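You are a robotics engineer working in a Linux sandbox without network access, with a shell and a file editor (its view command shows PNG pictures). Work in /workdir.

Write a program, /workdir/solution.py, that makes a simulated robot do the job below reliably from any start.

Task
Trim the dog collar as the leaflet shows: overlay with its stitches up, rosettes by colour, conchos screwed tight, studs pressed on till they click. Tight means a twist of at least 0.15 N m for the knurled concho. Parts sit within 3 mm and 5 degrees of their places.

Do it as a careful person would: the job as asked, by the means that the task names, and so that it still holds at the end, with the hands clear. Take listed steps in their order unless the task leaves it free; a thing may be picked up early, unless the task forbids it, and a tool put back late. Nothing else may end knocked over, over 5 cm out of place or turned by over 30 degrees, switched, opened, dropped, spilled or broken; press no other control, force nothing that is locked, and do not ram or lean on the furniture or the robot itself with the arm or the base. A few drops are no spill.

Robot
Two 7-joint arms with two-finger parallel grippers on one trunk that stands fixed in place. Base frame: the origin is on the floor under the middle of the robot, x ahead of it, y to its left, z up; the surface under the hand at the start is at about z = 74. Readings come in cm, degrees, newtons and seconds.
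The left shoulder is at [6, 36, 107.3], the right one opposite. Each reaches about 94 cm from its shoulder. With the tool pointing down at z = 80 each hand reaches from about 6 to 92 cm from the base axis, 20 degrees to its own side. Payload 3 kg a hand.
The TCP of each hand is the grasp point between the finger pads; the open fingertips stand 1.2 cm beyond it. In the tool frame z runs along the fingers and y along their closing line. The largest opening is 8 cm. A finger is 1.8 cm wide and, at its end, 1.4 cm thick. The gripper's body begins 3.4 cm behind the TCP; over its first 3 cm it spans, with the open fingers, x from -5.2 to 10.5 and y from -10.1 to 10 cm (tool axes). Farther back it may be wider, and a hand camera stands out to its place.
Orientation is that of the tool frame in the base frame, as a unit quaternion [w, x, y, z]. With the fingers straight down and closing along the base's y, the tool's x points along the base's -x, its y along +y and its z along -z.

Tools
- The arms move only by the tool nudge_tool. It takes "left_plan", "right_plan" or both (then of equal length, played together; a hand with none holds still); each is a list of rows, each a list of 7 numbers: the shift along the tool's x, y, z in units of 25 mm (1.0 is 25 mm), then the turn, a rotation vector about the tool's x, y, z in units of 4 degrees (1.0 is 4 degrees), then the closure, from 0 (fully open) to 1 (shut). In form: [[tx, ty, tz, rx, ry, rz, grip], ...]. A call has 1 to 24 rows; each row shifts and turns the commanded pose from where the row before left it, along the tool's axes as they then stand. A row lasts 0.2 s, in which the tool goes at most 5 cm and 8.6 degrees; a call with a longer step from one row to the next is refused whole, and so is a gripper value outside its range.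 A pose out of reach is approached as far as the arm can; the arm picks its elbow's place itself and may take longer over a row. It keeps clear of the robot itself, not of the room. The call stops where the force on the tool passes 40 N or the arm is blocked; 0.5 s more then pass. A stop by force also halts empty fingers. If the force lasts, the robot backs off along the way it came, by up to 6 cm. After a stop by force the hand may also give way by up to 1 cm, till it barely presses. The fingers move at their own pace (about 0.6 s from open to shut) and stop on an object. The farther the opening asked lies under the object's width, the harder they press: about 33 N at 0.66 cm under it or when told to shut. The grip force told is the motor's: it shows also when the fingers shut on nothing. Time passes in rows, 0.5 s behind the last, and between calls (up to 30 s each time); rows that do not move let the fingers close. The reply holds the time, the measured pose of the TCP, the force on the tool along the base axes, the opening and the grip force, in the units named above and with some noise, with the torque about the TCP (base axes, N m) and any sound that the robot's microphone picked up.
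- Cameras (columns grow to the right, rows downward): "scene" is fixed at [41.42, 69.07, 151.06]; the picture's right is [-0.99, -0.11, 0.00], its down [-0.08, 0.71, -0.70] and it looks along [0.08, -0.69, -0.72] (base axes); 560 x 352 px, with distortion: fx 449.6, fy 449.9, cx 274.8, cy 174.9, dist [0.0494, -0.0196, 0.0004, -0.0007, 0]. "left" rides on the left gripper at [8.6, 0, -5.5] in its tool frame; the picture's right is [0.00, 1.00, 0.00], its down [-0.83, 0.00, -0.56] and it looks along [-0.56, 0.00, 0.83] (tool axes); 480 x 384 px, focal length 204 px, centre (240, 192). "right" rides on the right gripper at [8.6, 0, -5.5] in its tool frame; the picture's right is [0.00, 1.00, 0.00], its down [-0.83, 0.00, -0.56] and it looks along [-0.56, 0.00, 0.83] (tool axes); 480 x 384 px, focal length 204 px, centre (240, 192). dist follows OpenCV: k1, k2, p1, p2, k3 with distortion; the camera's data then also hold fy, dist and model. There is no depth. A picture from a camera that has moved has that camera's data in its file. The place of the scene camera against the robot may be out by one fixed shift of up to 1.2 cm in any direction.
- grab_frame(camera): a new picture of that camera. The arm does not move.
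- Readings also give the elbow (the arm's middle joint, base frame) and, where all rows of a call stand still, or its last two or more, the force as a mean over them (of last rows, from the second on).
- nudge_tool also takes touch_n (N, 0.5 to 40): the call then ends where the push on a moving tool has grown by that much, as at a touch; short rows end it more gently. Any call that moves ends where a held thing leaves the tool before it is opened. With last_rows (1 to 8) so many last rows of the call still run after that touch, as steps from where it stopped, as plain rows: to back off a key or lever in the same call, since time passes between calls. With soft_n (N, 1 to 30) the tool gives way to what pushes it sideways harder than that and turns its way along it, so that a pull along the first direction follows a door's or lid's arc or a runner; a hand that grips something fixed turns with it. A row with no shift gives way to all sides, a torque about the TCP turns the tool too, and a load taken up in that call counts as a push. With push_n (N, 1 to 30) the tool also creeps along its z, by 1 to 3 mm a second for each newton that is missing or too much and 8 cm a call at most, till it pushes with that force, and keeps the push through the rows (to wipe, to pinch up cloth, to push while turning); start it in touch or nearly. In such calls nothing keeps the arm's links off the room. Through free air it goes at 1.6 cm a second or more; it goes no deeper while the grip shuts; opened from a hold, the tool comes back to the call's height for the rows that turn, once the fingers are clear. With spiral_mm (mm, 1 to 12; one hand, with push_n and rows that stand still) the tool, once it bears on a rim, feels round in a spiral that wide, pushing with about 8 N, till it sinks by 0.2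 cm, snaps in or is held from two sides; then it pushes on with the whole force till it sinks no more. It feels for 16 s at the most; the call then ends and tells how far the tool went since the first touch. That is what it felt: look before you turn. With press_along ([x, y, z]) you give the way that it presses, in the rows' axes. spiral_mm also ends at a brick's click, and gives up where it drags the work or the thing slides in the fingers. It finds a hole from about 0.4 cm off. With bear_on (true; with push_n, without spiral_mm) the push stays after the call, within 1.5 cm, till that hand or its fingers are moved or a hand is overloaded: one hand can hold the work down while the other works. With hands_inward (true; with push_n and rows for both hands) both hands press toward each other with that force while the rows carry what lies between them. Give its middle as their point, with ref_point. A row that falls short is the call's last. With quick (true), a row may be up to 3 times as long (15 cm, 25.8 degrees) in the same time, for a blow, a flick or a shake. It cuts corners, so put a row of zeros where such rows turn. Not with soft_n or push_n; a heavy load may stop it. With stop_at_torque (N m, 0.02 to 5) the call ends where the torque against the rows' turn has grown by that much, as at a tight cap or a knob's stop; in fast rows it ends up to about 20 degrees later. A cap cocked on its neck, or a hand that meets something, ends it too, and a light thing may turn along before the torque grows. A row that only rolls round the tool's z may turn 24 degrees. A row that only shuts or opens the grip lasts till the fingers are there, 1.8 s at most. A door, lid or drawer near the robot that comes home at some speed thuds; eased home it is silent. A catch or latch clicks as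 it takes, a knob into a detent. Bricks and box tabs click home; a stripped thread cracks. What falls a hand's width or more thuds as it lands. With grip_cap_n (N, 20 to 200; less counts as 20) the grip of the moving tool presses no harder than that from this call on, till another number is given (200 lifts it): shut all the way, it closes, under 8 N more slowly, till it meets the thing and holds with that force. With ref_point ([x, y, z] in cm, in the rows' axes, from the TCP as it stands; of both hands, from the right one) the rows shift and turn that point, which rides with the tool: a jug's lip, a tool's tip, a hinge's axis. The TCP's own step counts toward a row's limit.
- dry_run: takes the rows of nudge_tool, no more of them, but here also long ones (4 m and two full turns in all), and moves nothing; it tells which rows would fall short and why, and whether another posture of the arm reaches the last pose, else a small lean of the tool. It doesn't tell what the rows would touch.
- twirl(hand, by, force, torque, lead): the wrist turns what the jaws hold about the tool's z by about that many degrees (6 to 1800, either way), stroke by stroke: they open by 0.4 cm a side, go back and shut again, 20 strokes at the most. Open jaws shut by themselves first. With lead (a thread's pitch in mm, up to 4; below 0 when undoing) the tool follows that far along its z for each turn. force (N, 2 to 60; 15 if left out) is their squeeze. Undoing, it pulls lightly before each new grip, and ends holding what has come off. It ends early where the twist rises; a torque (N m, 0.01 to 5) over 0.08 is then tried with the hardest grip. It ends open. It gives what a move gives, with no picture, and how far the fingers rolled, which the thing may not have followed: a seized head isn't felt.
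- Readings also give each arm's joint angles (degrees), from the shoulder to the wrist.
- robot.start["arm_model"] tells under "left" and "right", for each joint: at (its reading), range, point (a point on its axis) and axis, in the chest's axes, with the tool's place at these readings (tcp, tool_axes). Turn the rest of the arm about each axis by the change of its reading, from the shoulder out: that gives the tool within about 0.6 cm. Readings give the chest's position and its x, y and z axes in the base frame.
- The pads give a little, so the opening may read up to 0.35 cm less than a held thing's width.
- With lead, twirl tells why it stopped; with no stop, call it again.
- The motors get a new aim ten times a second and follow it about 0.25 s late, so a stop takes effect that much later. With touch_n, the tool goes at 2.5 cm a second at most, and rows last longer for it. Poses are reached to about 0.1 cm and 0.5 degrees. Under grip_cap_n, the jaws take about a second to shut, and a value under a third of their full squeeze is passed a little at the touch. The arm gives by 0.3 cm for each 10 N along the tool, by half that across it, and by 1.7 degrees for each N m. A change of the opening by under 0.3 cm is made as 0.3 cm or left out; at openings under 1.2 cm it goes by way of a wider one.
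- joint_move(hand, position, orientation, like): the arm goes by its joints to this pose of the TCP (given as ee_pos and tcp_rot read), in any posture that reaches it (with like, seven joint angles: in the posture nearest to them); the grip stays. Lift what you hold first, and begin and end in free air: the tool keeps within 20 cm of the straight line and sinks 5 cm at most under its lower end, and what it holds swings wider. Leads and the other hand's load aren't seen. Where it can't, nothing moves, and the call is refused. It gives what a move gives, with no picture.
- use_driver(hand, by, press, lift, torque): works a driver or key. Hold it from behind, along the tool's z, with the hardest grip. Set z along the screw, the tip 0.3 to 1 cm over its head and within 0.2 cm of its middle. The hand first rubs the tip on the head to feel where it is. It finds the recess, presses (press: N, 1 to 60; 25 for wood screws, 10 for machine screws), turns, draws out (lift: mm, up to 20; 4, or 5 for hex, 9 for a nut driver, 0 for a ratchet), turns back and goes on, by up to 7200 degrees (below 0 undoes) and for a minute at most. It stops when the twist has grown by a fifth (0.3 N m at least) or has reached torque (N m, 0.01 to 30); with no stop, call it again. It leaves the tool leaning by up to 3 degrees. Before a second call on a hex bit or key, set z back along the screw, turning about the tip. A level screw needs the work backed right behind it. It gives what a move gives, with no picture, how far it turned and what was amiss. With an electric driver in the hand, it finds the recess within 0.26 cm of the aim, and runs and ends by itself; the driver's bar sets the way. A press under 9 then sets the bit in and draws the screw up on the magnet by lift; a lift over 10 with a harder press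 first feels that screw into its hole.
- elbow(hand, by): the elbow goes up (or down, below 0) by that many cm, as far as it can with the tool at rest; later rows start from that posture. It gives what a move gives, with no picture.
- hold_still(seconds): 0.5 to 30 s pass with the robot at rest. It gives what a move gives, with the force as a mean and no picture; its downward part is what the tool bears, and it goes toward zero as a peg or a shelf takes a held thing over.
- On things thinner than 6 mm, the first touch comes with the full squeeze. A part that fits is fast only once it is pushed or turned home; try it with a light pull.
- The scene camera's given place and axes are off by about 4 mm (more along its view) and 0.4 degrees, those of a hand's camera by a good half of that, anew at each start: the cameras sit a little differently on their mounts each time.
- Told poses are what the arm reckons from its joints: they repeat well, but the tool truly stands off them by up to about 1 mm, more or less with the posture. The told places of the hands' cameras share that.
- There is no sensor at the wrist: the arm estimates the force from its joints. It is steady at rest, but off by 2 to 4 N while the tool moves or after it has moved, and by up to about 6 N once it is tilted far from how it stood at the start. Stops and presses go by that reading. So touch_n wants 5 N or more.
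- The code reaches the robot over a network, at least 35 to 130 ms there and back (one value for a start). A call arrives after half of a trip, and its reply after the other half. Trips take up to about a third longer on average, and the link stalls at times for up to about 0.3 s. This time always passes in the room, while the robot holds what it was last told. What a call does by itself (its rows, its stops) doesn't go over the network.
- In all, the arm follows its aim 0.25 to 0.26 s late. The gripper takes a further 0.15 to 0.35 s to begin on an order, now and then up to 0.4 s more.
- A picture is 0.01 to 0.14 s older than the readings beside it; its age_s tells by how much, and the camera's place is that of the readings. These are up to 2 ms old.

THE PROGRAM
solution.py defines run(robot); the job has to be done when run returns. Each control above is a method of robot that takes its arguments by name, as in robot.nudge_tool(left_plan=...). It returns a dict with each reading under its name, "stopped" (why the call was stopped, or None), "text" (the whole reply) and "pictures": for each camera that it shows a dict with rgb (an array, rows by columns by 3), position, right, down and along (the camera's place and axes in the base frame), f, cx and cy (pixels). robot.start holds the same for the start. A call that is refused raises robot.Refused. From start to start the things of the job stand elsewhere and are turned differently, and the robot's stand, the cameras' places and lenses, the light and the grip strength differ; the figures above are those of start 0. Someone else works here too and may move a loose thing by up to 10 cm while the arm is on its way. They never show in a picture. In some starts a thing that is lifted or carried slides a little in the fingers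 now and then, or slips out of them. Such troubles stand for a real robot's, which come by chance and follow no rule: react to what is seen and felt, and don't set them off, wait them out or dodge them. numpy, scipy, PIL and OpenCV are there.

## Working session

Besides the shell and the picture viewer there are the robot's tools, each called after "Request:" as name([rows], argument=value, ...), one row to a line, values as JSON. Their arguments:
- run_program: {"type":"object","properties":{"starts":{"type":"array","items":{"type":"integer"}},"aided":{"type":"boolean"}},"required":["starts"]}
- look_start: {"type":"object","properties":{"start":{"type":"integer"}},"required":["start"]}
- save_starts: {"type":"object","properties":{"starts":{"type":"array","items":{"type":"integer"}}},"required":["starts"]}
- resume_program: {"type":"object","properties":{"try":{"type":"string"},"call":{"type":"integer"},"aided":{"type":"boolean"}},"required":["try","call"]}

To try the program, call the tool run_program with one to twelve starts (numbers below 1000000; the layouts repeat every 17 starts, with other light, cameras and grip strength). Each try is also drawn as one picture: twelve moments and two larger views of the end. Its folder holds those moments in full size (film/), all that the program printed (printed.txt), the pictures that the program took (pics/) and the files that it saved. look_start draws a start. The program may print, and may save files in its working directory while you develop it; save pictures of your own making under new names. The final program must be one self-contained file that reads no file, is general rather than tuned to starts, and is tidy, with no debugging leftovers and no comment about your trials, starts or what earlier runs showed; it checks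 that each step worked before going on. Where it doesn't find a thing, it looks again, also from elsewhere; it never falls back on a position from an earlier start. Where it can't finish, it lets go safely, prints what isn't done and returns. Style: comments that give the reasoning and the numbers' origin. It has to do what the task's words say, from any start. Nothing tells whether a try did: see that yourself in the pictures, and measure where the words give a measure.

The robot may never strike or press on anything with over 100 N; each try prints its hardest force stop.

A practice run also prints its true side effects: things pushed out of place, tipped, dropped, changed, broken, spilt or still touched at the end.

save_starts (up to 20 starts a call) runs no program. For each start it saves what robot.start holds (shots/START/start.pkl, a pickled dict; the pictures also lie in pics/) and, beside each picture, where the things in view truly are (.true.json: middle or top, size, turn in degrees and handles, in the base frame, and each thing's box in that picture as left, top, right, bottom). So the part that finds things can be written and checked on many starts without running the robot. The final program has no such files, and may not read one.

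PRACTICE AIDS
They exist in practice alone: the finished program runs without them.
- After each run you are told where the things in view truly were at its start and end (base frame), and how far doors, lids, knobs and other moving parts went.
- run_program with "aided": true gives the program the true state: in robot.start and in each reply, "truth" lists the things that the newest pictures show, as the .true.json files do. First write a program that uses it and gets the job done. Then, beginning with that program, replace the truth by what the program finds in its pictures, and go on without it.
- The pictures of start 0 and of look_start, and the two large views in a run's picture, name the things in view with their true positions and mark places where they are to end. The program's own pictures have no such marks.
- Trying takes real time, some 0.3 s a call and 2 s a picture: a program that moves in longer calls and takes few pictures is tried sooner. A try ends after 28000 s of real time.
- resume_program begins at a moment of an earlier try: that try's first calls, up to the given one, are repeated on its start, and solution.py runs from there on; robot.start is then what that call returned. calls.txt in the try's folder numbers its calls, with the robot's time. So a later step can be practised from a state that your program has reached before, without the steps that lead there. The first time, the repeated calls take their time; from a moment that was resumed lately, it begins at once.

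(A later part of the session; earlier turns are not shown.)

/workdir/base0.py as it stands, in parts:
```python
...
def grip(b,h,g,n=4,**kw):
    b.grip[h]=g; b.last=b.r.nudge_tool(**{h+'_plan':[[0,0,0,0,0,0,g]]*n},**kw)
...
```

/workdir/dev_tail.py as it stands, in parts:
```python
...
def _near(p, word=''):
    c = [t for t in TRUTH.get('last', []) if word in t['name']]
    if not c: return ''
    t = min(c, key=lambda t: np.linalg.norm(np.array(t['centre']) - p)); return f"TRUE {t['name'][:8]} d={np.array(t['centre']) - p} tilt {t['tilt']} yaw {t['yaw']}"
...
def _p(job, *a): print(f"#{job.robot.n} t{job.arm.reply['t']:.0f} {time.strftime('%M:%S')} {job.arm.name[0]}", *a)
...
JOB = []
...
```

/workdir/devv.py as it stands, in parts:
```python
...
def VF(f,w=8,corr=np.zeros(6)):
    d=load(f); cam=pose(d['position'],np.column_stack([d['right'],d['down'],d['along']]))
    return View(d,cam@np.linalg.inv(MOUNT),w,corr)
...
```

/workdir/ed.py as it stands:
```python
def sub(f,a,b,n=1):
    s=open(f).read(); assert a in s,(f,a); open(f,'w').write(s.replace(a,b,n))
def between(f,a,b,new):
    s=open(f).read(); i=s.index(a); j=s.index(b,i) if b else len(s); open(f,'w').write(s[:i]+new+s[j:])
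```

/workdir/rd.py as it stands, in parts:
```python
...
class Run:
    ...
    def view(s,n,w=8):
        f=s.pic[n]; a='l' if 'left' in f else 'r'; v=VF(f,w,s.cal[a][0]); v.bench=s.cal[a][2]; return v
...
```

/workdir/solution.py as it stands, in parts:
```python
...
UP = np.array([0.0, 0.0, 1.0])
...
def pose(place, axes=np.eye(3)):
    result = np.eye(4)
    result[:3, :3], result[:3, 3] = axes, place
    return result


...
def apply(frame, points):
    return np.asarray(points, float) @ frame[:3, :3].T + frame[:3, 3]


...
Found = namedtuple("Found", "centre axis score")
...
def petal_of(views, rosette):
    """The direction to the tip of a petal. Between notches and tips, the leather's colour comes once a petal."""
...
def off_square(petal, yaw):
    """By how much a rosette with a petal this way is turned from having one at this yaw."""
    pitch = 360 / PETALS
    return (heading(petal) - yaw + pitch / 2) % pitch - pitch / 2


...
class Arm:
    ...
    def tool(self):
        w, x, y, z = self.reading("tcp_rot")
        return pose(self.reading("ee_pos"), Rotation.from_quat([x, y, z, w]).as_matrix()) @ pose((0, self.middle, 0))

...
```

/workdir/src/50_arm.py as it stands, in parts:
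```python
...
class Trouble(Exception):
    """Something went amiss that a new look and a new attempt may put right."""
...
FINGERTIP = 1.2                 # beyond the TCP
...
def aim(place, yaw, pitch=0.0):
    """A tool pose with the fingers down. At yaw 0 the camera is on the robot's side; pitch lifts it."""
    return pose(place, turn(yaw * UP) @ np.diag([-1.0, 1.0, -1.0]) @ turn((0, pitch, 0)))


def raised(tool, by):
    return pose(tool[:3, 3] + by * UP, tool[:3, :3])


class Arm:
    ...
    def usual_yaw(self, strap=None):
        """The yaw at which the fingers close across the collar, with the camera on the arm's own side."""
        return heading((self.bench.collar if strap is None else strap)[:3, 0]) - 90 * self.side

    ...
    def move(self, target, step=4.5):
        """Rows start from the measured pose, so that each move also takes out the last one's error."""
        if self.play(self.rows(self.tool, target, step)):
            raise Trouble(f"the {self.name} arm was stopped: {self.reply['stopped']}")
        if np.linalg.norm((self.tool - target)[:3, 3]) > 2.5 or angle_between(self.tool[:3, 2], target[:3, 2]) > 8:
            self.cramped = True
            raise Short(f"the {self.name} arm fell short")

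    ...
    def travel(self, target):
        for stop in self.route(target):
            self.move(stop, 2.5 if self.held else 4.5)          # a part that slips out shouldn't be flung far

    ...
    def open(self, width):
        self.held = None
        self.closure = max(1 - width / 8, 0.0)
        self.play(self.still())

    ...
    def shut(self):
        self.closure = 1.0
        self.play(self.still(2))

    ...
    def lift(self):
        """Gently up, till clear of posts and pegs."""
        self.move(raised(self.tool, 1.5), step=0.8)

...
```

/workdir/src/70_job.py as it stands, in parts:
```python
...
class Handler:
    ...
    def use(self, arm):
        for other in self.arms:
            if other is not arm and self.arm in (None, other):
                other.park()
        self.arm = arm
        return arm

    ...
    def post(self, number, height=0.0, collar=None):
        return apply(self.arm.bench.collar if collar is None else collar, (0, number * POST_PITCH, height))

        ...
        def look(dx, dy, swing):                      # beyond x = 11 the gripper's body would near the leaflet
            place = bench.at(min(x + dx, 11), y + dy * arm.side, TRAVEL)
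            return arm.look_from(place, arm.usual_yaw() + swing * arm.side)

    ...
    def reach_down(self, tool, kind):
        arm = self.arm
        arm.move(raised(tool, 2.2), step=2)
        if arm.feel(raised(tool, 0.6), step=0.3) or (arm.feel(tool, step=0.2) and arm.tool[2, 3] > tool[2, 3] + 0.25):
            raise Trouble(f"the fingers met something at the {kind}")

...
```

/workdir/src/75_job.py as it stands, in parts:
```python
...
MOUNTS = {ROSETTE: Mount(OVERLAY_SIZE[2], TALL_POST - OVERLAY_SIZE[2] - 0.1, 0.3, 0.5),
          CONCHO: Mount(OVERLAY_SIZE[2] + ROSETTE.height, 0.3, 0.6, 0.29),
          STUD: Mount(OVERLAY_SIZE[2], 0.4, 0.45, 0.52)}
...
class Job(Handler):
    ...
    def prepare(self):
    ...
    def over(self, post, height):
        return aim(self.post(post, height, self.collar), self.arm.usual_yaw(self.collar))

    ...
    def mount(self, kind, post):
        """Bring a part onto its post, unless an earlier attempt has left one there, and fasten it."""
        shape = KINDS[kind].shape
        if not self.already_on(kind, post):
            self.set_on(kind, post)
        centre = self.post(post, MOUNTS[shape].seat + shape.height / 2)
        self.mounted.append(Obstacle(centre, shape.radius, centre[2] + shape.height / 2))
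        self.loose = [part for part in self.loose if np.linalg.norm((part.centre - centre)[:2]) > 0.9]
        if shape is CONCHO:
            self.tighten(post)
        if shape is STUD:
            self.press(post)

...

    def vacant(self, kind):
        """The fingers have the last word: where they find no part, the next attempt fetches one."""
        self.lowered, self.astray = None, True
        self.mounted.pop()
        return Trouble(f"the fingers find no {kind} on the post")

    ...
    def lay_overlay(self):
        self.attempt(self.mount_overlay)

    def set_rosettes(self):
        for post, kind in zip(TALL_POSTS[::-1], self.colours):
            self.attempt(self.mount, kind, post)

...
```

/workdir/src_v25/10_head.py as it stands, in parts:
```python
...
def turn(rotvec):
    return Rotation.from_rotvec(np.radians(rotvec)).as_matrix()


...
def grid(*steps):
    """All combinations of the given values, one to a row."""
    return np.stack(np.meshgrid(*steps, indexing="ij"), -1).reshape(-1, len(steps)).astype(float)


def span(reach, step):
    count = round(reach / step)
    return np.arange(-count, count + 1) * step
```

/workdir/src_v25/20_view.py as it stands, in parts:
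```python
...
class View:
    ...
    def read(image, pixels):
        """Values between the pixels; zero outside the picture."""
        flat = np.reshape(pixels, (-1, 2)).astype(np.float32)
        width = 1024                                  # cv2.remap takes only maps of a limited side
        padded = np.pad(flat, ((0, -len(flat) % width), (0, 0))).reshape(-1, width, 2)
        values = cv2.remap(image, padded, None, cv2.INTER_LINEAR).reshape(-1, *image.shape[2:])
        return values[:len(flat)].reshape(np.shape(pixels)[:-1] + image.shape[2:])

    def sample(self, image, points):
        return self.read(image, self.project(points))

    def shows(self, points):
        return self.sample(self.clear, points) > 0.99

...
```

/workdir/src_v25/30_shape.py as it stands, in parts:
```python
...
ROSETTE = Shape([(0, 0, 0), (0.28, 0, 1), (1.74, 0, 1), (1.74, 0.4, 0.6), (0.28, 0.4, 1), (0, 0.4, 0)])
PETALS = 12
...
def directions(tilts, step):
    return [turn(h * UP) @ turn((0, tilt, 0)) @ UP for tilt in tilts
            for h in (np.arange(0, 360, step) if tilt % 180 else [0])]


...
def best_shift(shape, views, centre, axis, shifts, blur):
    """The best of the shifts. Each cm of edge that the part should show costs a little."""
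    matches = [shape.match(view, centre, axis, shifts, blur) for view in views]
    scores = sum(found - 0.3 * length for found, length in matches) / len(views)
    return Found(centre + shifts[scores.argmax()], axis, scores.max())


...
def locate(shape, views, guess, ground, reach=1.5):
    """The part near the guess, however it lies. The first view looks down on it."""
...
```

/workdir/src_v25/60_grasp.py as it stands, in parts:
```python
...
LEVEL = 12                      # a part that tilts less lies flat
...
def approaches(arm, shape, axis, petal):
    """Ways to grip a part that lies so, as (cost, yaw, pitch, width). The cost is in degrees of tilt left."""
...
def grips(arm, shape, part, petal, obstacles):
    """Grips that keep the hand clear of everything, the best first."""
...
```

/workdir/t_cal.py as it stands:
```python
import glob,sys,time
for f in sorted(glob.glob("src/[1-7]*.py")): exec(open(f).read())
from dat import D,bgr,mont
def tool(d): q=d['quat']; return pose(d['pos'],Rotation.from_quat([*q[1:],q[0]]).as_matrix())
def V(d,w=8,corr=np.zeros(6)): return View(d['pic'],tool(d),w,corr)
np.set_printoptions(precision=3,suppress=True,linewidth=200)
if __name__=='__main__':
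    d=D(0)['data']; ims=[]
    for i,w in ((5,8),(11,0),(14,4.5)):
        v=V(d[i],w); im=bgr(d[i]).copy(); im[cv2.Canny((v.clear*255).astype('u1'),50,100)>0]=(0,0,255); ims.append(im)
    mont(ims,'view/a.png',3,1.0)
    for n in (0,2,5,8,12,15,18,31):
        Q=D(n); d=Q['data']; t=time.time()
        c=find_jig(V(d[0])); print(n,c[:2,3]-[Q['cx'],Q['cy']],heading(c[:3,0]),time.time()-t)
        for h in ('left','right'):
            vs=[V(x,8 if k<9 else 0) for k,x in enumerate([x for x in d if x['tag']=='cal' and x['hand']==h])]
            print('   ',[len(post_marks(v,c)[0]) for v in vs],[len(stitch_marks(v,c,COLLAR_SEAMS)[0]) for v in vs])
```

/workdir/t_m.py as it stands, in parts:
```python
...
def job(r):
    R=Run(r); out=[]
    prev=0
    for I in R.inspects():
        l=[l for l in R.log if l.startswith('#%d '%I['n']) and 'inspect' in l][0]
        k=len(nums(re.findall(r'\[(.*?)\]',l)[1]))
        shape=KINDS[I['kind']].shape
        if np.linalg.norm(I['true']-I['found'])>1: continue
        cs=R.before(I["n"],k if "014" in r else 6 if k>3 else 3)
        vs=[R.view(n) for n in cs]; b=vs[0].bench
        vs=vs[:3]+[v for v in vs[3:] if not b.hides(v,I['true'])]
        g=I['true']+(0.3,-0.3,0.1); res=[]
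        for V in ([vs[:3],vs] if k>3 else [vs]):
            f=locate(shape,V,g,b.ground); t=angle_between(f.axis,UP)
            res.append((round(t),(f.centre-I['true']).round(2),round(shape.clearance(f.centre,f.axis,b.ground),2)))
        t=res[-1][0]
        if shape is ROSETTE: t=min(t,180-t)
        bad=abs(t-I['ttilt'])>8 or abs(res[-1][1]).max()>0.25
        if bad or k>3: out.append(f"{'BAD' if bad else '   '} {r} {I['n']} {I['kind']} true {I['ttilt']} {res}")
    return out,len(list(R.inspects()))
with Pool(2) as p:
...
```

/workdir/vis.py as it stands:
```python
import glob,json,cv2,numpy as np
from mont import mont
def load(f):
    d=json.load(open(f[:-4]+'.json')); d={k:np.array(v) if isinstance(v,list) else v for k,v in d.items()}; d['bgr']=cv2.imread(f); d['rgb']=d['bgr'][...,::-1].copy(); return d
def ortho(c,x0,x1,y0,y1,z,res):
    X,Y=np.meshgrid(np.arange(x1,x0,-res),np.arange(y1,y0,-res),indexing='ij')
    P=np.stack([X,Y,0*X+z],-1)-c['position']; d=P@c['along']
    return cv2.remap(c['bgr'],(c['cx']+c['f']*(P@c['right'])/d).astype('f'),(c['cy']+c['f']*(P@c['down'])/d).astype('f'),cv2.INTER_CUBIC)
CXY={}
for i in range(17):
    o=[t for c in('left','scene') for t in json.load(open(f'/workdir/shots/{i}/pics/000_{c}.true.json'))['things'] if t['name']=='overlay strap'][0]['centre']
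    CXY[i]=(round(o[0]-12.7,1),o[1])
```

```bash
cd /workdir && grep -n "def petal_of" -A32 src/30_shape.py; cat t_pet.py; ls runs/032_start3 runs/032_start3/pics | head -30; cat runs/032_start3/pics/*_left.json | head -c 900; grep -h " thread " runs/02[2-9]*/log.txt runs/03*/log.txt runs/01[7-9]*/log.txt | grep "of 0.95" | sed -E 's/.*yaw //' | sort -n | uniq -c
```

```text
126:def petal_of(views, rosette):
127-    """The direction to the tip of a petal. Between notches and tips, the leather's colour comes once a petal."""
128-    plane, top = axes_about(rosette.axis), rosette.centre + ROSETTE.height / 2 * rosette.axis
129-    ways = np.array(directions([90], 2.5))
130-    wave = 0
131-    for view in views:
132-        rim, leather = (np.log(view.sample(view.rgb, top + radius * ways @ plane) + 10) for radius in (1.7, 1.3))
133-        unlike = np.minimum(np.linalg.norm(rim - leather, axis=1), 0.5)               # capped against glare
134-        wave += (unlike.mean() - unlike) * view.shows(top + 1.7 * ways @ plane) @ (ways @ (1, 1j, 0)) ** PETALS
135-    return turn(np.angle(wave, deg=True) / PETALS * UP)[:, 0] @ plane
136-
137-
138-def off_square(petal, yaw):
139-    """By how much a rosette with a petal this way is turned from having one at this yaw."""
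140-    pitch = 360 / PETALS
141-    return (heading(petal) - yaw + pitch / 2) % pitch - pitch / 2
142-
143-
144-def locate(shape, views, guess, ground, reach=1.5):
145-    """The part near the guess, however it lies. The first view looks down on it."""
146-    flat, near = grid(span(reach, 0.12), span(reach, 0.12), [0]), grid(*[span(0.2, 0.1)] * 3)
147-    rough = []
148-    for axis in directions((0, 25, 50, 70, 90, 125, 153, 180), 20):
149-        centre = best_shift(shape, views[:1], guess, axis, flat, 2.0).centre
150-        ray = (centre - views[0].eye) / (centre - views[0].eye)[2]
151-        shifts = (span(2.4, 0.12)[:, None, None] * ray + grid(span(0.12, 0.12), span(0.12, 0.12), [0])).reshape(-1, 3)
152-        above = centre[2] + shifts[:, 2] - shape.underside(axis) > ground(centre + shifts) - 0.2
153-        rough.append(best_shift(shape, views, centre, axis, shifts[above], 2.0))
154-    # Blurred edges tell the place well, but it takes sharper ones to tell how a stubby part lies.
155-    place = best_of(rough).centre
156-    rough = [best_of(best_shift(shape, views, at, f.axis, near, 1.0) for at in (f.centre, place)) for f in rough]
157-    on_side = best_of(f for f in rough if abs(f.axis[2]) < 0.01)
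158-    level = [refine(shape, views, f, turning=False) for f in (rough[0], rough[-1])]
# petal phase at every close look at a rosette of the given runs
from devv import *
import re
from multiprocessing import Pool
def go(r):
    s=int(r.split('start')[1]); cx,cy=CXY[s%17]; b=Bench(pose((cx,cy,75.85)))
    fs=sorted([f for f in glob.glob(f'runs/{r}/pics/*.png') if 'scene' not in f],key=lambda f:int(re.findall(r'(\d+)_\w+\.png',f)[0]))[:100]
    vs=[VF(f) for f in fs]; out=[]
    for i in range(len(vs)-3):
        a,p,q=(v.tool[:3,3] for v in vs[i:i+3])
        if abs(p[0]-a[0]+4)<.6 and abs(abs(p[1]-a[1])-4.5)<.6 and abs(q[1]-p[1])<.6 and q[0]>p[0]+4:
            side=np.sign(p[1]-a[1]); g=np.array([a[0],a[1]+6.5*side,76.2])
            views=vs[i:i+3]
            part=locate(ROSETTE,views,g,b.ground)
            if likeness(ROSETTE,views[0],part)<.5: continue
            if part.axis[2]<0: part=Found(part.centre,-part.axis,0)
            h=lambda w:round((heading(petal_of(w,part))+15)%30-15,1)
            out.append(f"{b.local(part.centre).round(1)} t{angle_between(part.axis,UP):.0f} {h(views)} ({h(views[:1])}) grip{heading(vs[i+3].tool[:3,1]):.0f}")
    return r+' '+' | '.join(out)
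if __name__=='__main__':
    for r in sys.argv[1:]: print(re.sub(" +"," ",go(r)),flush=True)
runs/032_start3:
calls.txt
film
film.png
log.txt
pics
printed.txt
solution.py

runs/032_start3/pics:
000_left.json
000_left.png
000_right.json
000_right.png
000_scene.json
000_scene.png
006_left.json
006_left.png
009_left.json
009_left.png
013_left.json
013_left.png
024_left.json
024_left.png
028_left.json
028_left.png
031_left.json
031_left.png
035_left.json
035_left.png
{"position": [46.4, 27.39, 109.84], "right": [0.0003, 1.0, -0.0007], "down": [0.8269, 0.0001, 0.5624], "along": [0.5624, -0.0007, -0.8269], "f": 204.2, "cx": 240.0, "cy": 192.0, "age_s": 0.025}{"position": [39.5, -0.1, 107.49], "right": [0.0004, 1.0, -0.0003], "down": [0.8268, -0.0001, 0.5626], "along": [0.5626, -0.0005, -0.8268], "f": 204.2, "cx": 240.0, "cy": 192.0, "age_s": 0.035}{"position": [56.25, 6.22, 105.86], "right": [0.0003, 1.0, -0.0], "down": [0.8267, -0.0002, 0.5627], "along": [0.5627, -0.0002, -0.8267], "f": 204.2, "cx": 240.0, "cy": 192.0, "age_s": 0.047}{"position": [41.22, 22.15, 98.89], "right": [0.0001, 1.0, -0.0005], "down": [0.8268, 0.0002, 0.5625], "along": [0.5625, -0.0004, -0.8268], "f": 204.2, "cx": 240.0, "cy": 192.0, "age_s": 0.03}{"position": [61.74, 14.84, 86.56], "right": [1.0, 0.0038, 0.0011], "down": [0.0025, -0.8253, 0.5648], "along": [0.0031, -0.5648, -      1 -128.0
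      1 -127.0
      1 -113.0
      1 -107.0
     15 -91.0
     79 -90.0
      8 -89.0
      1 -88.0
      1 -85.0
      1 -78.0
      1 -74.0
      1 -65.0
      3 -60.0
      1 -29.0
      1 -28.0
      1 -15.0
      1 -6.0
      2 -2.0
      2 -1.0
      2 0.0
      3 1.0
      1 2.0
      1 3.0
      1 19.0
      1 89.0
      2 179.0
```

```bash
cd /workdir && python3 - <<'EOF'
import glob,re
n=0
for f in sorted(glob.glob('runs/0[123]*/log.txt')):
    L=open(f).read().split('\n'); ins=pk=None
    for l in L:
        if ' inspect ' in l and 'rosette' in l: ins=l
        if ' pick ' in l: pk=l
        if ' thread ' in l and 'of 0.95' in l and 'yaw' in l and ins and 'yaw' in ins.split('TRUE')[-1]:
            y0=float(ins.split('yaw')[-1]); y1=float(l.split('yaw')[-1]); g=float(re.search(r'yaw (-?\d+) pitch',pk)[1])
            n+=1
            arm=1 if ' l pick' in pk else -1
            exp=y0+(-90*arm-g)
            d=(y1-exp+180)%360-180
            if abs(d)>3: print(f[5:-8],'d %.0f'%d,'y0',y0,'g',g,'y1',y1,pk.split('pick')[1][:75],'|',l.split('TRUE')[1][8:])
print(n)
EOF
cat devv.py
```

```text
017_start35 d 25 y0 -90.0 g 90.0 y1 -65.0  [-0.    0.    0.98] [ 0.  0. -1.] yaw 90 pitch 0 w 3.46 39.4 j56 [-20.3, 3 | e d=[ 0.08 -0.1   0.02] tilt 3 yaw -65.0
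017_start50 d -23 y0 -90.0 g -90.0 y1 -113.0  [-0.02  0.    0.89] [ 0. -0. -1.] yaw -90 pitch 0 w 3.49 30.1 j56 [-11.4,  | a d=[ 0.04 -0.03 -0.02] tilt 1 yaw -113.0
019_start17 d -14 y0 -91.0 g -0.0 y1 -15.0  [ 0.45 -0.    1.12] [-0. -0. -1.] yaw -0 pitch -0 w 3.49 23.7 j56 [1.2, 42 | e d=[0.03 0.29 0.19] tilt 9 yaw -15.0
019_start25 d -12 y0 -66.0 g -90.0 y1 -78.0  [0.   0.   1.08] [-0. -0. -1.] yaw -90 pitch -0 w 3.22 42.5 j56 [-19.0, 23 | t d=[ 0.06  0.02 -0.04] tilt 0 yaw -78.0
022_start28 d -37 y0 -90.0 g -90.0 y1 -127.0  [-0.01 -0.    0.89] [ 0.  0. -1.] yaw -90 pitch 0 w 3.47 43.8 j56 [-18.4,  | t d=[-0.07 -0.15 -0.04] tilt 1 yaw -127.0
028_start3 d 13 y0 -112.0 g -82.0 y1 -107.0  [-0.03  0.    1.2 ] [ 0. -0. -1.] yaw -82 pitch 0 w 3.3 44.6 j56 [-21.2, 2 | t d=[ 0.04 -0.06  0.13] tilt 3 yaw -107.0
032_start3 d -38 y0 -90.0 g -90.0 y1 -128.0  [0.01 0.   0.9 ] [ 0.  0. -1.] yaw -90 pitch 0 w 3.46 45.3 j56 [-16.6, 33. | a d=[-0.02 -0.01 -0.03] tilt 1 yaw -128.0
133
from t_cal import *
import json
from vis import load,CXY
MOUNT=pose([8.6,0,-5.5],np.column_stack([[0,1,0],[-.8269,0,-.5624],[-.5624,0,.8269]]))
def VF(f,w=8,corr=np.zeros(6)):
    d=load(f); cam=pose(d['position'],np.column_stack([d['right'],d['down'],d['along']]))
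    return View(d,cam@np.linalg.inv(MOUNT),w,corr)
def TRUE(i):
    T={}
    for f in glob.glob(f'shots/{i}/pics/*.true.json'):
        for t in json.load(open(f))['things']: T[t['name'],tuple(t['centre'])]=t
    return list(T.values())
```

```bash
cd /workdir && cat src/*.py > solution.py && cat > t_pet2.py <<'EOF'
# petal phase of the rosette in the fingers, at the hover over its post
from devv import *
import re
E=[]
for f in sorted(glob.glob('runs/0[123]*/log.txt')):
    r=f[:-8]
    if int(r[5:8])<17: continue
    grabs=[int(l.split()[0]) for l in open(r+'/calls.txt') if 'grab_frame' in l]
    fs=sorted([p for p in glob.glob(r+'/pics/*.png') if '/000_' not in p],key=lambda f:int(re.findall(r'(\d+)_\w+\.png',f)[0]))
    if len(fs)!=len(grabs): print('skip',r,len(fs),len(grabs)); continue
    corr={}
    for l in open(f):
        arr=lambda s:np.array(s.split(),float)
        if ' cal [' in l: corr[l.split()[3]]=arr(re.findall(r'\[(.*?)\]',l)[0]),float(l.split('mid ')[1].split()[0])
        if ' pick ' in l: c=arr(re.findall(r'\[(.*?)\]',l)[0]); w=float(l.split(' w ')[1].split()[0])
        if ' thread ' in l and 'of 0.95' in l and 'yaw' in l and 'leat' in l+'leat'*(' le' in l):
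            n=int(l.split()[0][1:]); k=max(i for i,g in enumerate(grabs) if g<n); co,mid=corr[l.split()[3]]
            v=VF(fs[k],w,co); tool=v.tool@pose((0,mid,0))
            part=Found(apply(tool,c),UP,0)
            got=off_square(petal_of([v],part),0); true=(float(l.split('yaw')[-1])+15)%30-15
            e=(got-true+15)%30-15; E.append(e)
            if abs(e)>2.5 or abs(true)>3: print(fs[k][5:],'true %.0f got %.1f'%(true,got),l.split('TRUE')[1].strip())
E=np.array(E); print(len(E),E.mean(),E.std(),np.percentile(abs(E),[50,90,95,99]))
EOF
timeout 500 python3 t_pet2.py
```

```text
017_start35/pics/176_left.png true 0 got -2.8 teal lea d=[0.01 0.12 0.1 ] tilt 0 yaw -90.0
017_start35/pics/259_right.png true -5 got -5.0 cream le d=[ 0.08 -0.1   0.02] tilt 3 yaw -65.0
017_start35/pics/361_left.png true 0 got -4.6 teal lea d=[0.06 0.11 0.14] tilt 1 yaw -90.0
017_start41/pics/217_left.png true 0 got -2.6 red leat d=[-0.11 -0.    0.03] tilt 1 yaw -90.0
017_start50/pics/355_left.png true 7 got 5.3 teal lea d=[ 0.04 -0.03 -0.02] tilt 1 yaw -113.0
018_start35/pics/154_left.png true 0 got -14.2 teal lea d=[0.03 0.05 0.1 ] tilt 1 yaw -90.0
018_start43/pics/167_left.png true 0 got -4.8 teal lea d=[-0.05 -0.11  0.06] tilt 1 yaw -90.0
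018_start43/pics/258_right.png true 0 got -3.1 cream le d=[ 0.11 -0.02  0.02] tilt 0 yaw -90.0
018_start43/pics/373_right.png true -14 got 9.9 teal lea d=[0.12 0.03 0.02] tilt 0 yaw -74.0
018_start44/pics/284_right.png true -1 got 2.8 red leat d=[-0.09  0.09  0.01] tilt 0 yaw -91.0
018_start47/pics/337_left.png true 5 got 3.5 red leat d=[ 0.01 -0.12 -0.03] tilt 0 yaw -85.0
019_start17/pics/157_left.png true 0 got 3.9 red leat d=[-0.23 -0.06  0.02] tilt 1 yaw -90.0
019_start17/pics/257_right.png true -15 got -8.9 cream le d=[0.03 0.29 0.19] tilt 9 yaw -15.0
019_start24/pics/263_left.png true -1 got 2.0 red leat d=[ 0.01 -0.09  0.25] tilt 3 yaw 179.0
019_start24/pics/486_left.png true 0 got -8.4 teal lea d=[ 0.01 -0.01  0.09] tilt 1 yaw -90.0
019_start25/pics/152_right.png true 0 got 4.5 teal lea d=[-0.03  0.25  0.06] tilt 1 yaw -90.0
019_start25/pics/294_left.png true 12 got 12.9 red leat d=[ 0.06  0.02 -0.04] tilt 0 yaw -78.0
019_start25/pics/336_right.png true 0 got -3.6 cream le d=[-0.02  0.25 -0.  ] tilt 1 yaw -90.0
019_start25/pics/477_right.png true 3 got -2.1 red leat d=[-0.04  0.13  0.32] tilt 6 yaw 3.0
019_start29/pics/154_left.png true 0 got 3.9 teal lea d=[ 0.13 -0.07  0.04] tilt 0 yaw -90.0
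019_start29/pics/364_left.png true -11 got -12.4 red leat d=[0.13 0.07 0.18] tilt 18 yaw 19.0
019_start29/pics/537_left.png true 0 got -4.2 teal lea d=[ 0.1  -0.12 -0.02] tilt 1 yaw -90.0
022_start28/pics/197_left.png true -7 got -7.6 red leat d=[-0.07 -0.15 -0.04] tilt 1 yaw -127.0
022_start28/pics/390_right.png true -6 got -4.3 red leat d=[0.05 0.   0.31] tilt 8 yaw -6.0
022_start32/pics/242_right.png true 0 got -8.6 cream le d=[ 0.07  0.26 -0.02] tilt 0 yaw -90.0
028_start10/pics/157_left.png true 0 got 4.6 teal lea d=[ 0.09 -0.06  0.07] tilt 1 yaw -90.0
028_start10/pics/597_left.png true -1 got -12.9 red leat d=[0.05 0.28 0.09] tilt 4 yaw 89.0
028_start13/pics/305_right.png true 0 got -12.3 cream le d=[0.09 0.22 0.02] tilt 0 yaw -90.0
028_start16/pics/155_right.png true 0 got -3.6 teal lea d=[ 0.01 -0.14  0.12] tilt 1 yaw -90.0
028_start16/pics/318_right.png true -2 got -14.2 red leat d=[-0.01 -0.11  0.15] tilt 9 yaw -2.0
028_start16/pics/447_right.png true -1 got -3.7 red leat d=[-0.04 -0.16  0.35] tilt 7 yaw -1.0
028_start3/pics/283_left.png true 13 got 12.9 red leat d=[ 0.04 -0.06  0.13] tilt 3 yaw -107.0
028_start3/pics/497_left.png true 0 got -3.6 teal lea d=[-0.04  0.07  0.08] tilt 0 yaw -90.0
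028_start4/pics/341_right.png true 0 got 7.3 cream le d=[ 0.06  0.17 -0.03] tilt 0 yaw -90.0
028_start4/pics/475_left.png true -1 got 4.8 teal lea d=[ 0.03 -0.11  0.03] tilt 0 yaw -91.0
028_start8/pics/252_left.png true -1 got 5.7 red leat d=[-0.16  0.05 -0.04] tilt 0 yaw 179.0
028_start8/pics/427_left.png true 0 got -8.5 teal lea d=[-0.12 -0.02  0.04] tilt 1 yaw -90.0
028_start9/pics/251_left.png true 0 got -3.9 red leat d=[0.03 0.02 0.34] tilt 9 yaw 0.0
032_start13/pics/283_right.png true 0 got -5.6 red leat d=[0.1  0.28 0.02] tilt 1 yaw -90.0
032_start3/pics/200_left.png true 0 got -3.0 red leat d=[0.02 0.04 0.02] tilt 1 yaw -90.0
032_start3/pics/326_left.png true -8 got -7.5 teal lea d=[-0.02 -0.01 -0.03] tilt 1 yaw -128.0
032_start6/pics/312_right.png true 1 got -1.6 cream le d=[ 0.01 -0.13 -0.01] tilt 0 yaw -89.0
032_start6/pics/392_left.png true 0 got 3.7 teal lea d=[ 0.06 -0.02  0.  ] tilt 1 yaw -90.0
133 -0.694704613442355 3.3031731743230663 [ 1.161  5.053  7.734 12.263]
```

```bash
cd /workdir && cat > t_pet3.py <<'EOF'
# petal phase of the rosette on its post, in the view that checks its seat
from devv import *
import re
E=[]
for f in sorted(glob.glob('runs/0[123]*/log.txt')):
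    r=f[:-8]
    if int(r[5:8])<17: continue
    grabs=[int(l.split()[0]) for l in open(r+'/calls.txt') if 'grab_frame' in l]
    fs=sorted([p for p in glob.glob(r+'/pics/*.png') if '/000_' not in p],key=lambda f:int(re.findall(r'(\d+)_\w+\.png',f)[0]))
    corr={};ros=False
    for l in open(f):
        arr=lambda s:np.array(s.split(),float)
        if ' cal [' in l: corr[l.split()[3]]=arr(re.findall(r'\[(.*?)\]',l)[0]),float(l.split('mid ')[1].split()[0])
        if ' thread ' in l: ros='of 0.95' in l
        if ' sat ' in l and ros and 'yaw' in l and ' le' in l.split('TRUE')[1] and 'None' not in l:
            n=int(l.split()[0][1:]); k=max(i for i,g in enumerate(grabs) if g<=n); co,mid=corr[l.split()[3]]
            v=VF(fs[k],4.4,co); tool=v.tool@pose((0,mid,0))
            c=tool[:3,3]-(3.6+0.2)*UP
            p0=Found(c,UP,0); p1=best_shift(ROSETTE,[v],c,UP,grid(span(0.2,0.03),span(0.2,0.03),[0]),0.7)
            true=(float(l.split('yaw')[-1])+15)%30-15
            got=[off_square(petal_of([v],p),0) for p in (p0,p1)]
            e=[(g-true+15)%30-15 for g in got]; E.append(e)
            if abs(e[0])>2.5 or abs(e[1])>2.5 or abs(true)>3: print(fs[k][5:],'true %.0f got %.1f %.1f'%(true,*got),l.split('TRUE')[1].strip())
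E=np.array(E); print(len(E),E.mean(0),E.std(0),np.percentile(abs(E),[50,90,95,99],axis=0))
EOF
timeout 500 python3 t_pet3.py
```

```text
017_start35/pics/229_left.png true -1 got 1.5 2.0 red leat d=[ 0.17 -0.01  0.04] tilt 0 yaw -91.0
017_start35/pics/271_right.png true -5 got -4.6 -4.6 cream le d=[ 0.17 -0.15  0.01] tilt 0 yaw -65.0
017_start35/pics/373_left.png true 0 got 3.8 -0.3 teal lea d=[-0.08  0.19  0.03] tilt 0 yaw -90.0
017_start38/pics/330_right.png true -1 got 8.8 -0.9 red leat d=[-0.09  0.04  0.07] tilt 0 yaw -91.0
017_start38/pics/371_left.png true 0 got 2.9 1.1 teal lea d=[-0.16 -0.02  0.02] tilt 0 yaw -90.0
017_start41/pics/331_right.png true 0 got 7.2 -1.6 red leat d=[ 0.11 -0.04  0.04] tilt 0 yaw -90.0
017_start50/pics/184_right.png true 0 got 6.3 -0.8 teal lea d=[ 0.15 -0.15 -0.01] tilt 0 yaw -90.0
017_start50/pics/224_right.png true 0 got 4.1 -0.6 red leat d=[ 0.14 -0.15 -0.01] tilt 0 yaw -90.0
017_start50/pics/366_left.png true 8 got 7.2 7.9 teal lea d=[0.06 0.03 0.02] tilt 0 yaw -112.0
018_start35/pics/167_left.png true 0 got 3.4 0.6 teal lea d=[0.03 0.   0.07] tilt 0 yaw -90.0
018_start35/pics/327_right.png true -4 got -4.1 -4.7 red leat d=[ 0.09 -0.25  0.02] tilt 0 yaw -94.0
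018_start43/pics/181_left.png true 0 got 2.5 -0.3 teal lea d=[-0.21  0.1   0.03] tilt 0 yaw -90.0
018_start43/pics/228_left.png true 0 got 2.8 1.3 red leat d=[-0.11  0.1   0.04] tilt 0 yaw -90.0
018_start43/pics/311_right.png true 0 got 3.3 -0.0 red leat d=[ 0.09 -0.04 -0.  ] tilt 0 yaw -90.0
018_start43/pics/386_right.png true -13 got -3.2 -13.5 teal lea d=[ 0.09 -0.04 -0.  ] tilt 0 yaw -73.0
018_start44/pics/297_right.png true 0 got -3.4 0.1 red leat d=[-0.03  0.02 -0.02] tilt 0 yaw -90.0
018_start47/pics/349_left.png true 5 got 6.1 7.9 red leat d=[-0.11 -0.2  -0.01] tilt 0 yaw -85.0
019_start17/pics/171_left.png true 0 got 3.4 -0.9 red leat d=[-0.14 -0.1   0.02] tilt 0 yaw -90.0
019_start17/pics/270_right.png true 6 got 5.9 5.8 cream le d=[ 0.01 -0.12 -0.04] tilt 0 yaw -24.0
019_start24/pics/276_left.png true 0 got 8.5 -0.8 red leat d=[-0.07  0.1   0.04] tilt 0 yaw 180.0
019_start25/pics/164_right.png true 0 got 14.1 -0.4 teal lea d=[0.03 0.23 0.06] tilt 0 yaw -90.0
019_start25/pics/306_left.png true 12 got 13.3 12.6 red leat d=[ 0.02  0.02 -0.01] tilt 0 yaw -78.0
019_start29/pics/376_left.png true -10 got -9.8 -10.1 red leat d=[0.07 0.05 0.01] tilt 0 yaw 20.0
022_start28/pics/210_left.png true -7 got -7.3 -7.7 red leat d=[-0.04 -0.17  0.01] tilt 0 yaw -127.0
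022_start28/pics/253_right.png true -1 got -14.3 -0.8 cream le d=[0.09 0.07 0.06] tilt 0 yaw -91.0
022_start28/pics/402_right.png true -6 got -6.2 -6.2 red leat d=[ 0.09 -0.03  0.06] tilt 0 yaw -6.0
022_start32/pics/352_right.png true 2 got -13.9 2.0 red leat d=[0.05 0.21 0.06] tilt 0 yaw -88.0
022_start34/pics/605_left.png true 0 got 7.0 -0.2 teal lea d=[0.02 0.25 0.02] tilt 0 yaw -90.0
022_start48/pics/255_right.png true 0 got 3.7 -0.1 cream le d=[-0.    0.19  0.02] tilt 0 yaw -90.0
022_start48/pics/350_right.png true -2 got -13.3 -2.2 red leat d=[-0.1   0.19  0.02] tilt 0 yaw -2.0
028_start10/pics/435_right.png true -1 got -3.9 -1.5 red leat d=[-0.19 -0.15  0.04] tilt 0 yaw -91.0
028_start10/pics/648_left.png true 0 got -3.7 -0.6 teal lea d=[-0.01  0.06 -0.  ] tilt 0 yaw -90.0
028_start16/pics/167_right.png true -1 got -6.9 -1.0 teal lea d=[-0.   -0.13  0.02] tilt 0 yaw -91.0
028_start16/pics/499_left.png true 0 got -2.8 1.7 teal lea d=[0.02 0.02 0.03] tilt 0 yaw -90.0
028_start3/pics/295_left.png true 6 got 7.7 7.9 red leat d=[-0.05 -0.06  0.05] tilt 0 yaw -114.0
028_start4/pics/314_right.png true 0 got -7.9 0.2 red leat d=[0.06 0.05 0.08] tilt 180 yaw -60.0
028_start4/pics/353_right.png true 0 got 9.2 0.3 cream le d=[0.04 0.15 0.06] tilt 0 yaw -90.0
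028_start8/pics/263_left.png true -1 got 2.0 0.5 red leat d=[-0.13  0.14 -0.03] tilt 0 yaw 179.0
032_start13/pics/296_right.png true 0 got 2.8 0.1 red leat d=[0.04 0.22 0.03] tilt 0 yaw -90.0
032_start3/pics/212_left.png true 0 got 3.6 -0.8 red leat d=[-0.13 -0.06  0.03] tilt 0 yaw -90.0
032_start3/pics/338_left.png true -8 got -7.1 -7.8 teal lea d=[-0.02  0.04  0.03] tilt 0 yaw -128.0
032_start9/pics/213_left.png true 0 got 3.6 -0.8 red leat d=[-0.05  0.09  0.03] tilt 0 yaw -90.0
032_start9/pics/257_right.png true 0 got -14.9 -0.7 cream le d=[-0.08 -0.24  0.03] tilt 0 yaw -90.0
134 [ 0.574 -0.017] [3.624 0.834] [[ 0.918  0.432]
 [ 5.373  1.41 ]
 [ 9.417  1.661]
 [14.117  2.711]]
```

```bash
cd /workdir && diff src_v24/60_grasp.py src/60_grasp.py; diff src_v24/70_job.py src/70_job.py | head -150
```

```text
50c50
< def approaches(arm, shape, axis):
---
> def approaches(arm, shape, axis, petal):
53,55c53,57
<     if tilt <= LEVEL:                                 # a rosette should keep its petals square to the collar
<         askew = 0.5 if shape is ROSETTE else 0.05
<         return [(askew * abs(off), usual + off, 0, 2 * shape.radius) for off in span(150, 15)]
---
>     if tilt <= LEVEL and shape is ROSETTE:            # taken by two petals' tips, it comes square onto the collar
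>         square = usual + off_square(petal, usual)
>         return [(0.3 * abs(off) + 4 * (off % 30), square + off, 0, 2 * shape.radius) for off in span(150, 15)]
>     if tilt <= LEVEL:
>         return [(0.05 * abs(off), usual + off, 0, 2 * shape.radius) for off in span(150, 15)]
72c74
< def grips(arm, shape, part, obstacles):
---
> def grips(arm, shape, part, petal, obstacles):
74c76
<     options = [o for o in approaches(arm, shape, part.axis) if -190 < o[1] * arm.side < 65]       # the wrist's range
---
>     options = [o for o in approaches(arm, shape, part.axis, petal) if -190 < o[1] * arm.side < 65]  # the wrist's range
77c79
<     depths = [d for d in (0.3, 0.5, 0.7, 0.85, 0.92, 1.0, 1.07, 1.14) if d > 0.8 or angle_between(part.axis, UP) > LEVEL]
---
>     depths = [0.3, 0.5, 0.7] * int(angle_between(part.axis, UP) > LEVEL) + [0.85, 0.92, 1.0, 1.07, 1.14]
118c120,121
<         tools = [aim(top, arm.usual_yaw() + swing) @ pose(offset) for swing in (0, 45, -45, 90, -90) for offset in offsets]
---
>         tools = [aim(top, arm.usual_yaw() + swing) @ pose(offset)
>                  for swing in (0, 45, -45, 90, -90) for offset in offsets]
22a23
>         self.caught = []            # places where a part that seemed loose hung on a post
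26a28
>         self.astray = False         # whether a part may have got onto the jig
59c61,62
<             if metal and bench.local(part.centre)[0] > RAIL_X[1]:           # the far half's rests and pegs mimic them
---
>             # The far half's rests and pegs mimic metal parts, and so do the rails between the rosettes.
>             if metal and bench.local(part.centre)[0] > (RAIL_X[1] if self.astray else -RAIL_X[1]):
108a112
>         self.astray |= not any(map(sure, self.loose))
152a157
>         """Pick a part up; True if it is held fit to go on a post."""
154a160
>         petal = petal_of(views, part) if shape is ROSETTE else None
156c162
<         grip = next((g for g in islice(grips(arm, shape, part, around), 40) if arm.can_reach(g.tool)), None)
---
>         grip = next((g for g in islice(grips(arm, shape, part, petal, around), 40) if arm.can_reach(g.tool)), None)
169a176,180
>         if arm.bench.on_jig(better.centre) and self.hangs_on_post():
>             arm.let_go()
>             self.caught.append(better.centre)
>             raise Trouble(f"the {loose.kind} is on a post already")
>         arm.lift()
171a183,198
>         square = petal is None or abs(off_square(petal @ grip.tool[:3, :3], 0)) < 3
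>         # Held deeper than this, the fingertips would meet the collar before the part is on its post.
>         return square and angle_between(arm.held.axis, -UP) < 3 and arm.held.centre[2] > 0.5
> 
>     def hangs_on_post(self):
>         """Whether the held part has caught on a post, as a concho does with its first thread.
> 
>         The collar is too light to feel. So lift by less than the rails' height, and set it back if it comes along.
>         """
>         arm, low = self.arm, self.arm.tool
>         before = arm.look()
>         arm.move(raised(low, 0.35), step=0.2)
>         if not collar_follows(before, arm.look(), arm.bench.collar, apply(low, arm.held.centre)):
>             return False
>         arm.feel(raised(low, -0.1))
>         return True
232,234c259
<             self.pick(loose)
<             # Held deeper than this, the fingertips would meet the collar before the part is on its post.
<             ready = angle_between(arm.held.axis, -UP) < 3 and arm.held.centre[2] > 0.5
---
>             ready = self.pick(loose)
244c269
<             arm.move(raised(arm.tool, 1.5), step=0.8)
---
>             arm.lift()
246c271
<         arm.open(max(arm.reading("grip_width") + 0.6, 2))
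---
>         arm.let_go()
```

```bash
cd /workdir && cat > /tmp/fix.py <<'EOF'
from ed import sub
g='src/60_grasp.py'
sub(g,'def approaches(arm, shape, axis, petal):','def approaches(arm, shape, axis):')
sub(g,'''    if tilt <= LEVEL and shape is ROSETTE:            # taken by two petals' tips, it comes square onto the collar
        square = usual + off_square(petal, usual)
        return [(0.3 * abs(off) + 4 * (off % 30), square + off, 0, 2 * shape.radius) for off in span(150, 15)]
    if tilt <= LEVEL:
        return [(0.05 * abs(off), usual + off, 0, 2 * shape.radius) for off in span(150, 15)]
''','''    if tilt <= LEVEL:                                 # a rosette should keep its petals square to the collar
        askew = 0.5 if shape is ROSETTE else 0.05
        return [(askew * abs(off), usual + off, 0, 2 * shape.radius) for off in span(150, 15)]
''')
sub(g,'def grips(arm, shape, part, petal, obstacles):','def grips(arm, shape, part, obstacles):')
sub(g,"approaches(arm, shape, part.axis, petal) if -190 < o[1] * arm.side < 65]  # the","approaches(arm, shape, part.axis) if -190 < o[1] * arm.side < 65]       # the")
j='src/70_job.py'
sub(j,'''        petal = petal_of(views, part) if shape is ROSETTE else None
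''','')
sub(j,'grips(arm, shape, part, petal, around)','grips(arm, shape, part, around)')
sub(j,'''        square = petal is None or abs(off_square(petal @ grip.tool[:3, :3], 0)) < 3
''','')
sub(j,'return square and angle_between','return angle_between')
sub(j,'''        arm.move(raised(low, 0.35), step=0.2)
''','''        for _ in range(2):                            # the first move may only take the push off
            arm.move(raised(low, 0.35), step=0.2)
''')
s='src/30_shape.py'
src=open(s).read()
i=src.index('def petal_of'); k=src.index('def locate(')
src=src[:i]+'''def off_square(view, centre, yaw):
    """By how much the flat rosette near this centre is turned from having a petal's tip at this yaw.

    On a circle between notches and tips, the leather's colour comes once a petal. The phase is good to 2 degrees.
    """
    centre = best_shift(ROSETTE, [view], centre, UP, grid(span(0.2, 0.03), span(0.2, 0.03), [0]), 0.7).centre
    top, ways = centre + ROSETTE.height / 2 * UP, np.array(directions([90], 2.5))
    rim, leather = (np.log(view.sample(view.rgb, top + radius * ways) + 10) for radius in (1.7, 1.3))
    unlike = np.minimum(np.linalg.norm(rim - leather, axis=1), 0.5)                   # capped against glare
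    phases = (ways @ turn(yaw * UP) @ (1, 1j, 0)) ** PETALS
    return np.angle((unlike.mean() - unlike) * view.shows(top + 1.7 * ways) @ phases, deg=True) / PETALS


'''+src[k:]
open(s,'w').write(src)
k='src/75_job.py'
sub(k,'''        centre = self.post(post, MOUNTS[shape].seat + shape.height / 2)
        self.mounted.append''','''        if shape is ROSETTE:
            self.square_up(post)
        centre = self.post(post, MOUNTS[shape].seat + shape.height / 2)
        self.mounted.append''')
sub(k,'''    def vacant(self, kind):''','''    def square_up(self, post):
        """A rosette may have turned on its way. Turn it back on its post, till two petals point across the collar."""
        arm, seat = self.arm, MOUNTS[ROSETTE].seat
        centre, yaw = self.post(post, seat + ROSETTE.height / 2, self.collar), arm.usual_yaw(self.collar)
        for _ in range(4):
            arm.open(2 * ROSETTE.radius + 0.9)
            arm.lift()
            arm.travel(self.over(post, seat + ROSETTE.height + 3.6))
            off = off_square(arm.look(), centre, yaw)
            if abs(off) < 3.5:                        # with the measure's error, that is within the 5 degrees allowed
                return
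            self.reach_down(aim(self.post(post, seat + FINGERTIP + 0.05, self.collar), yaw + off), "rosette")
            arm.shut()
            arm.move(aim(arm.tool[:3, 3], yaw))
        raise Trouble("the rosette's petals don't lie square")

    def vacant(self, kind):''')
EOF
PYTHONPATH=. python3 /tmp/fix.py; awk 'length>120' src/*.py; grep -n "def directions" -A8 src/30_shape.py; grep -n "def axes_about" -A4 src/30_shape.py
```

```text
84:def directions(tilts, step):
85-    return [turn(h * UP) @ turn((0, tilt, 0)) @ UP for tilt in tilts
86-            for h in (np.arange(0, 360, step) if tilt % 180 else [0])]
87-
88-
89-CIRCLE = np.array(directions([90], 30))
90-
91-
92-def best_shift(shape, views, centre, axis, shifts, blur):
2:def axes_about(axis):
3-    first = unit(np.cross(axis, UP if abs(axis[2]) < 0.9 else (1, 0, 0)))
4-    return np.array([first, np.cross(axis, first), axis])
5-
6-
```

```bash
cd /workdir && cat > /tmp/fix.py <<'EOF'
from ed import sub
k='src/75_job.py'
sub(k,'''            arm.open(2 * ROSETTE.radius + 0.9)
            arm.lift()
            arm.travel(self.over(post, seat + ROSETTE.height + 3.6))
''','''            arm.travel(self.over(post, seat + ROSETTE.height + 3.6))
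''')
sub(k,'''            self.reach_down(aim(self.post(post, seat + FINGERTIP + 0.05, self.collar), yaw + off), "rosette")
            arm.shut()
            arm.move(aim(arm.tool[:3, 3], yaw))
        raise Trouble("the rosette's petals don't lie square")
''','''            arm.open(2 * ROSETTE.radius + 0.9)
            self.reach_down(aim(self.post(post, seat + FINGERTIP + 0.05, self.collar), yaw + off), "rosette")
            arm.shut()
            arm.move(aim(arm.tool[:3, 3], yaw))
            arm.open(2 * ROSETTE.radius + 0.9)
            arm.lift()
        print("A rosette sits on its post, but its petals may not lie square.")
''')
EOF
PYTHONPATH=. python3 /tmp/fix.py; awk 'length>120' src/*.py
cat > x_sq.py <<'EOF'


# induced: rosettes laid with the hand turned
import random
ST = Counter()
_os = off_square
def off_square(view, centre, yaw):
    r = _os(view, centre, yaw); _p(JOB[0], 'OFF %.1f' % r, _near(centre), _near(centre, 'overlay')); return r
_o0, _s0 = Job.over, Job.set_on
def _s(self, kind, post):
    rng = random.Random(str(self.arm.correction) + str(post))
    ST['tw'] = rng.choice((-1, 1)) * rng.uniform(4, 15); print('TWIST %.1f' % ST['tw'])
    try: _s0(self, kind, post)
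    finally: ST['tw'] = 0
def _o(self, post, height):
    return _o0(self, post, height) @ pose((0, 0, 0), turn(ST['tw'] * UP))
Job.over, Job.set_on = _o, _s
def work(job):
    job.prepare(); job.lay_overlay(); job.set_rosettes()
    job.arm.travel(job.arm.tool); job.use(job.arms[1])
EOF
./build.sh x_sq.py
```

```text
(no output)
```

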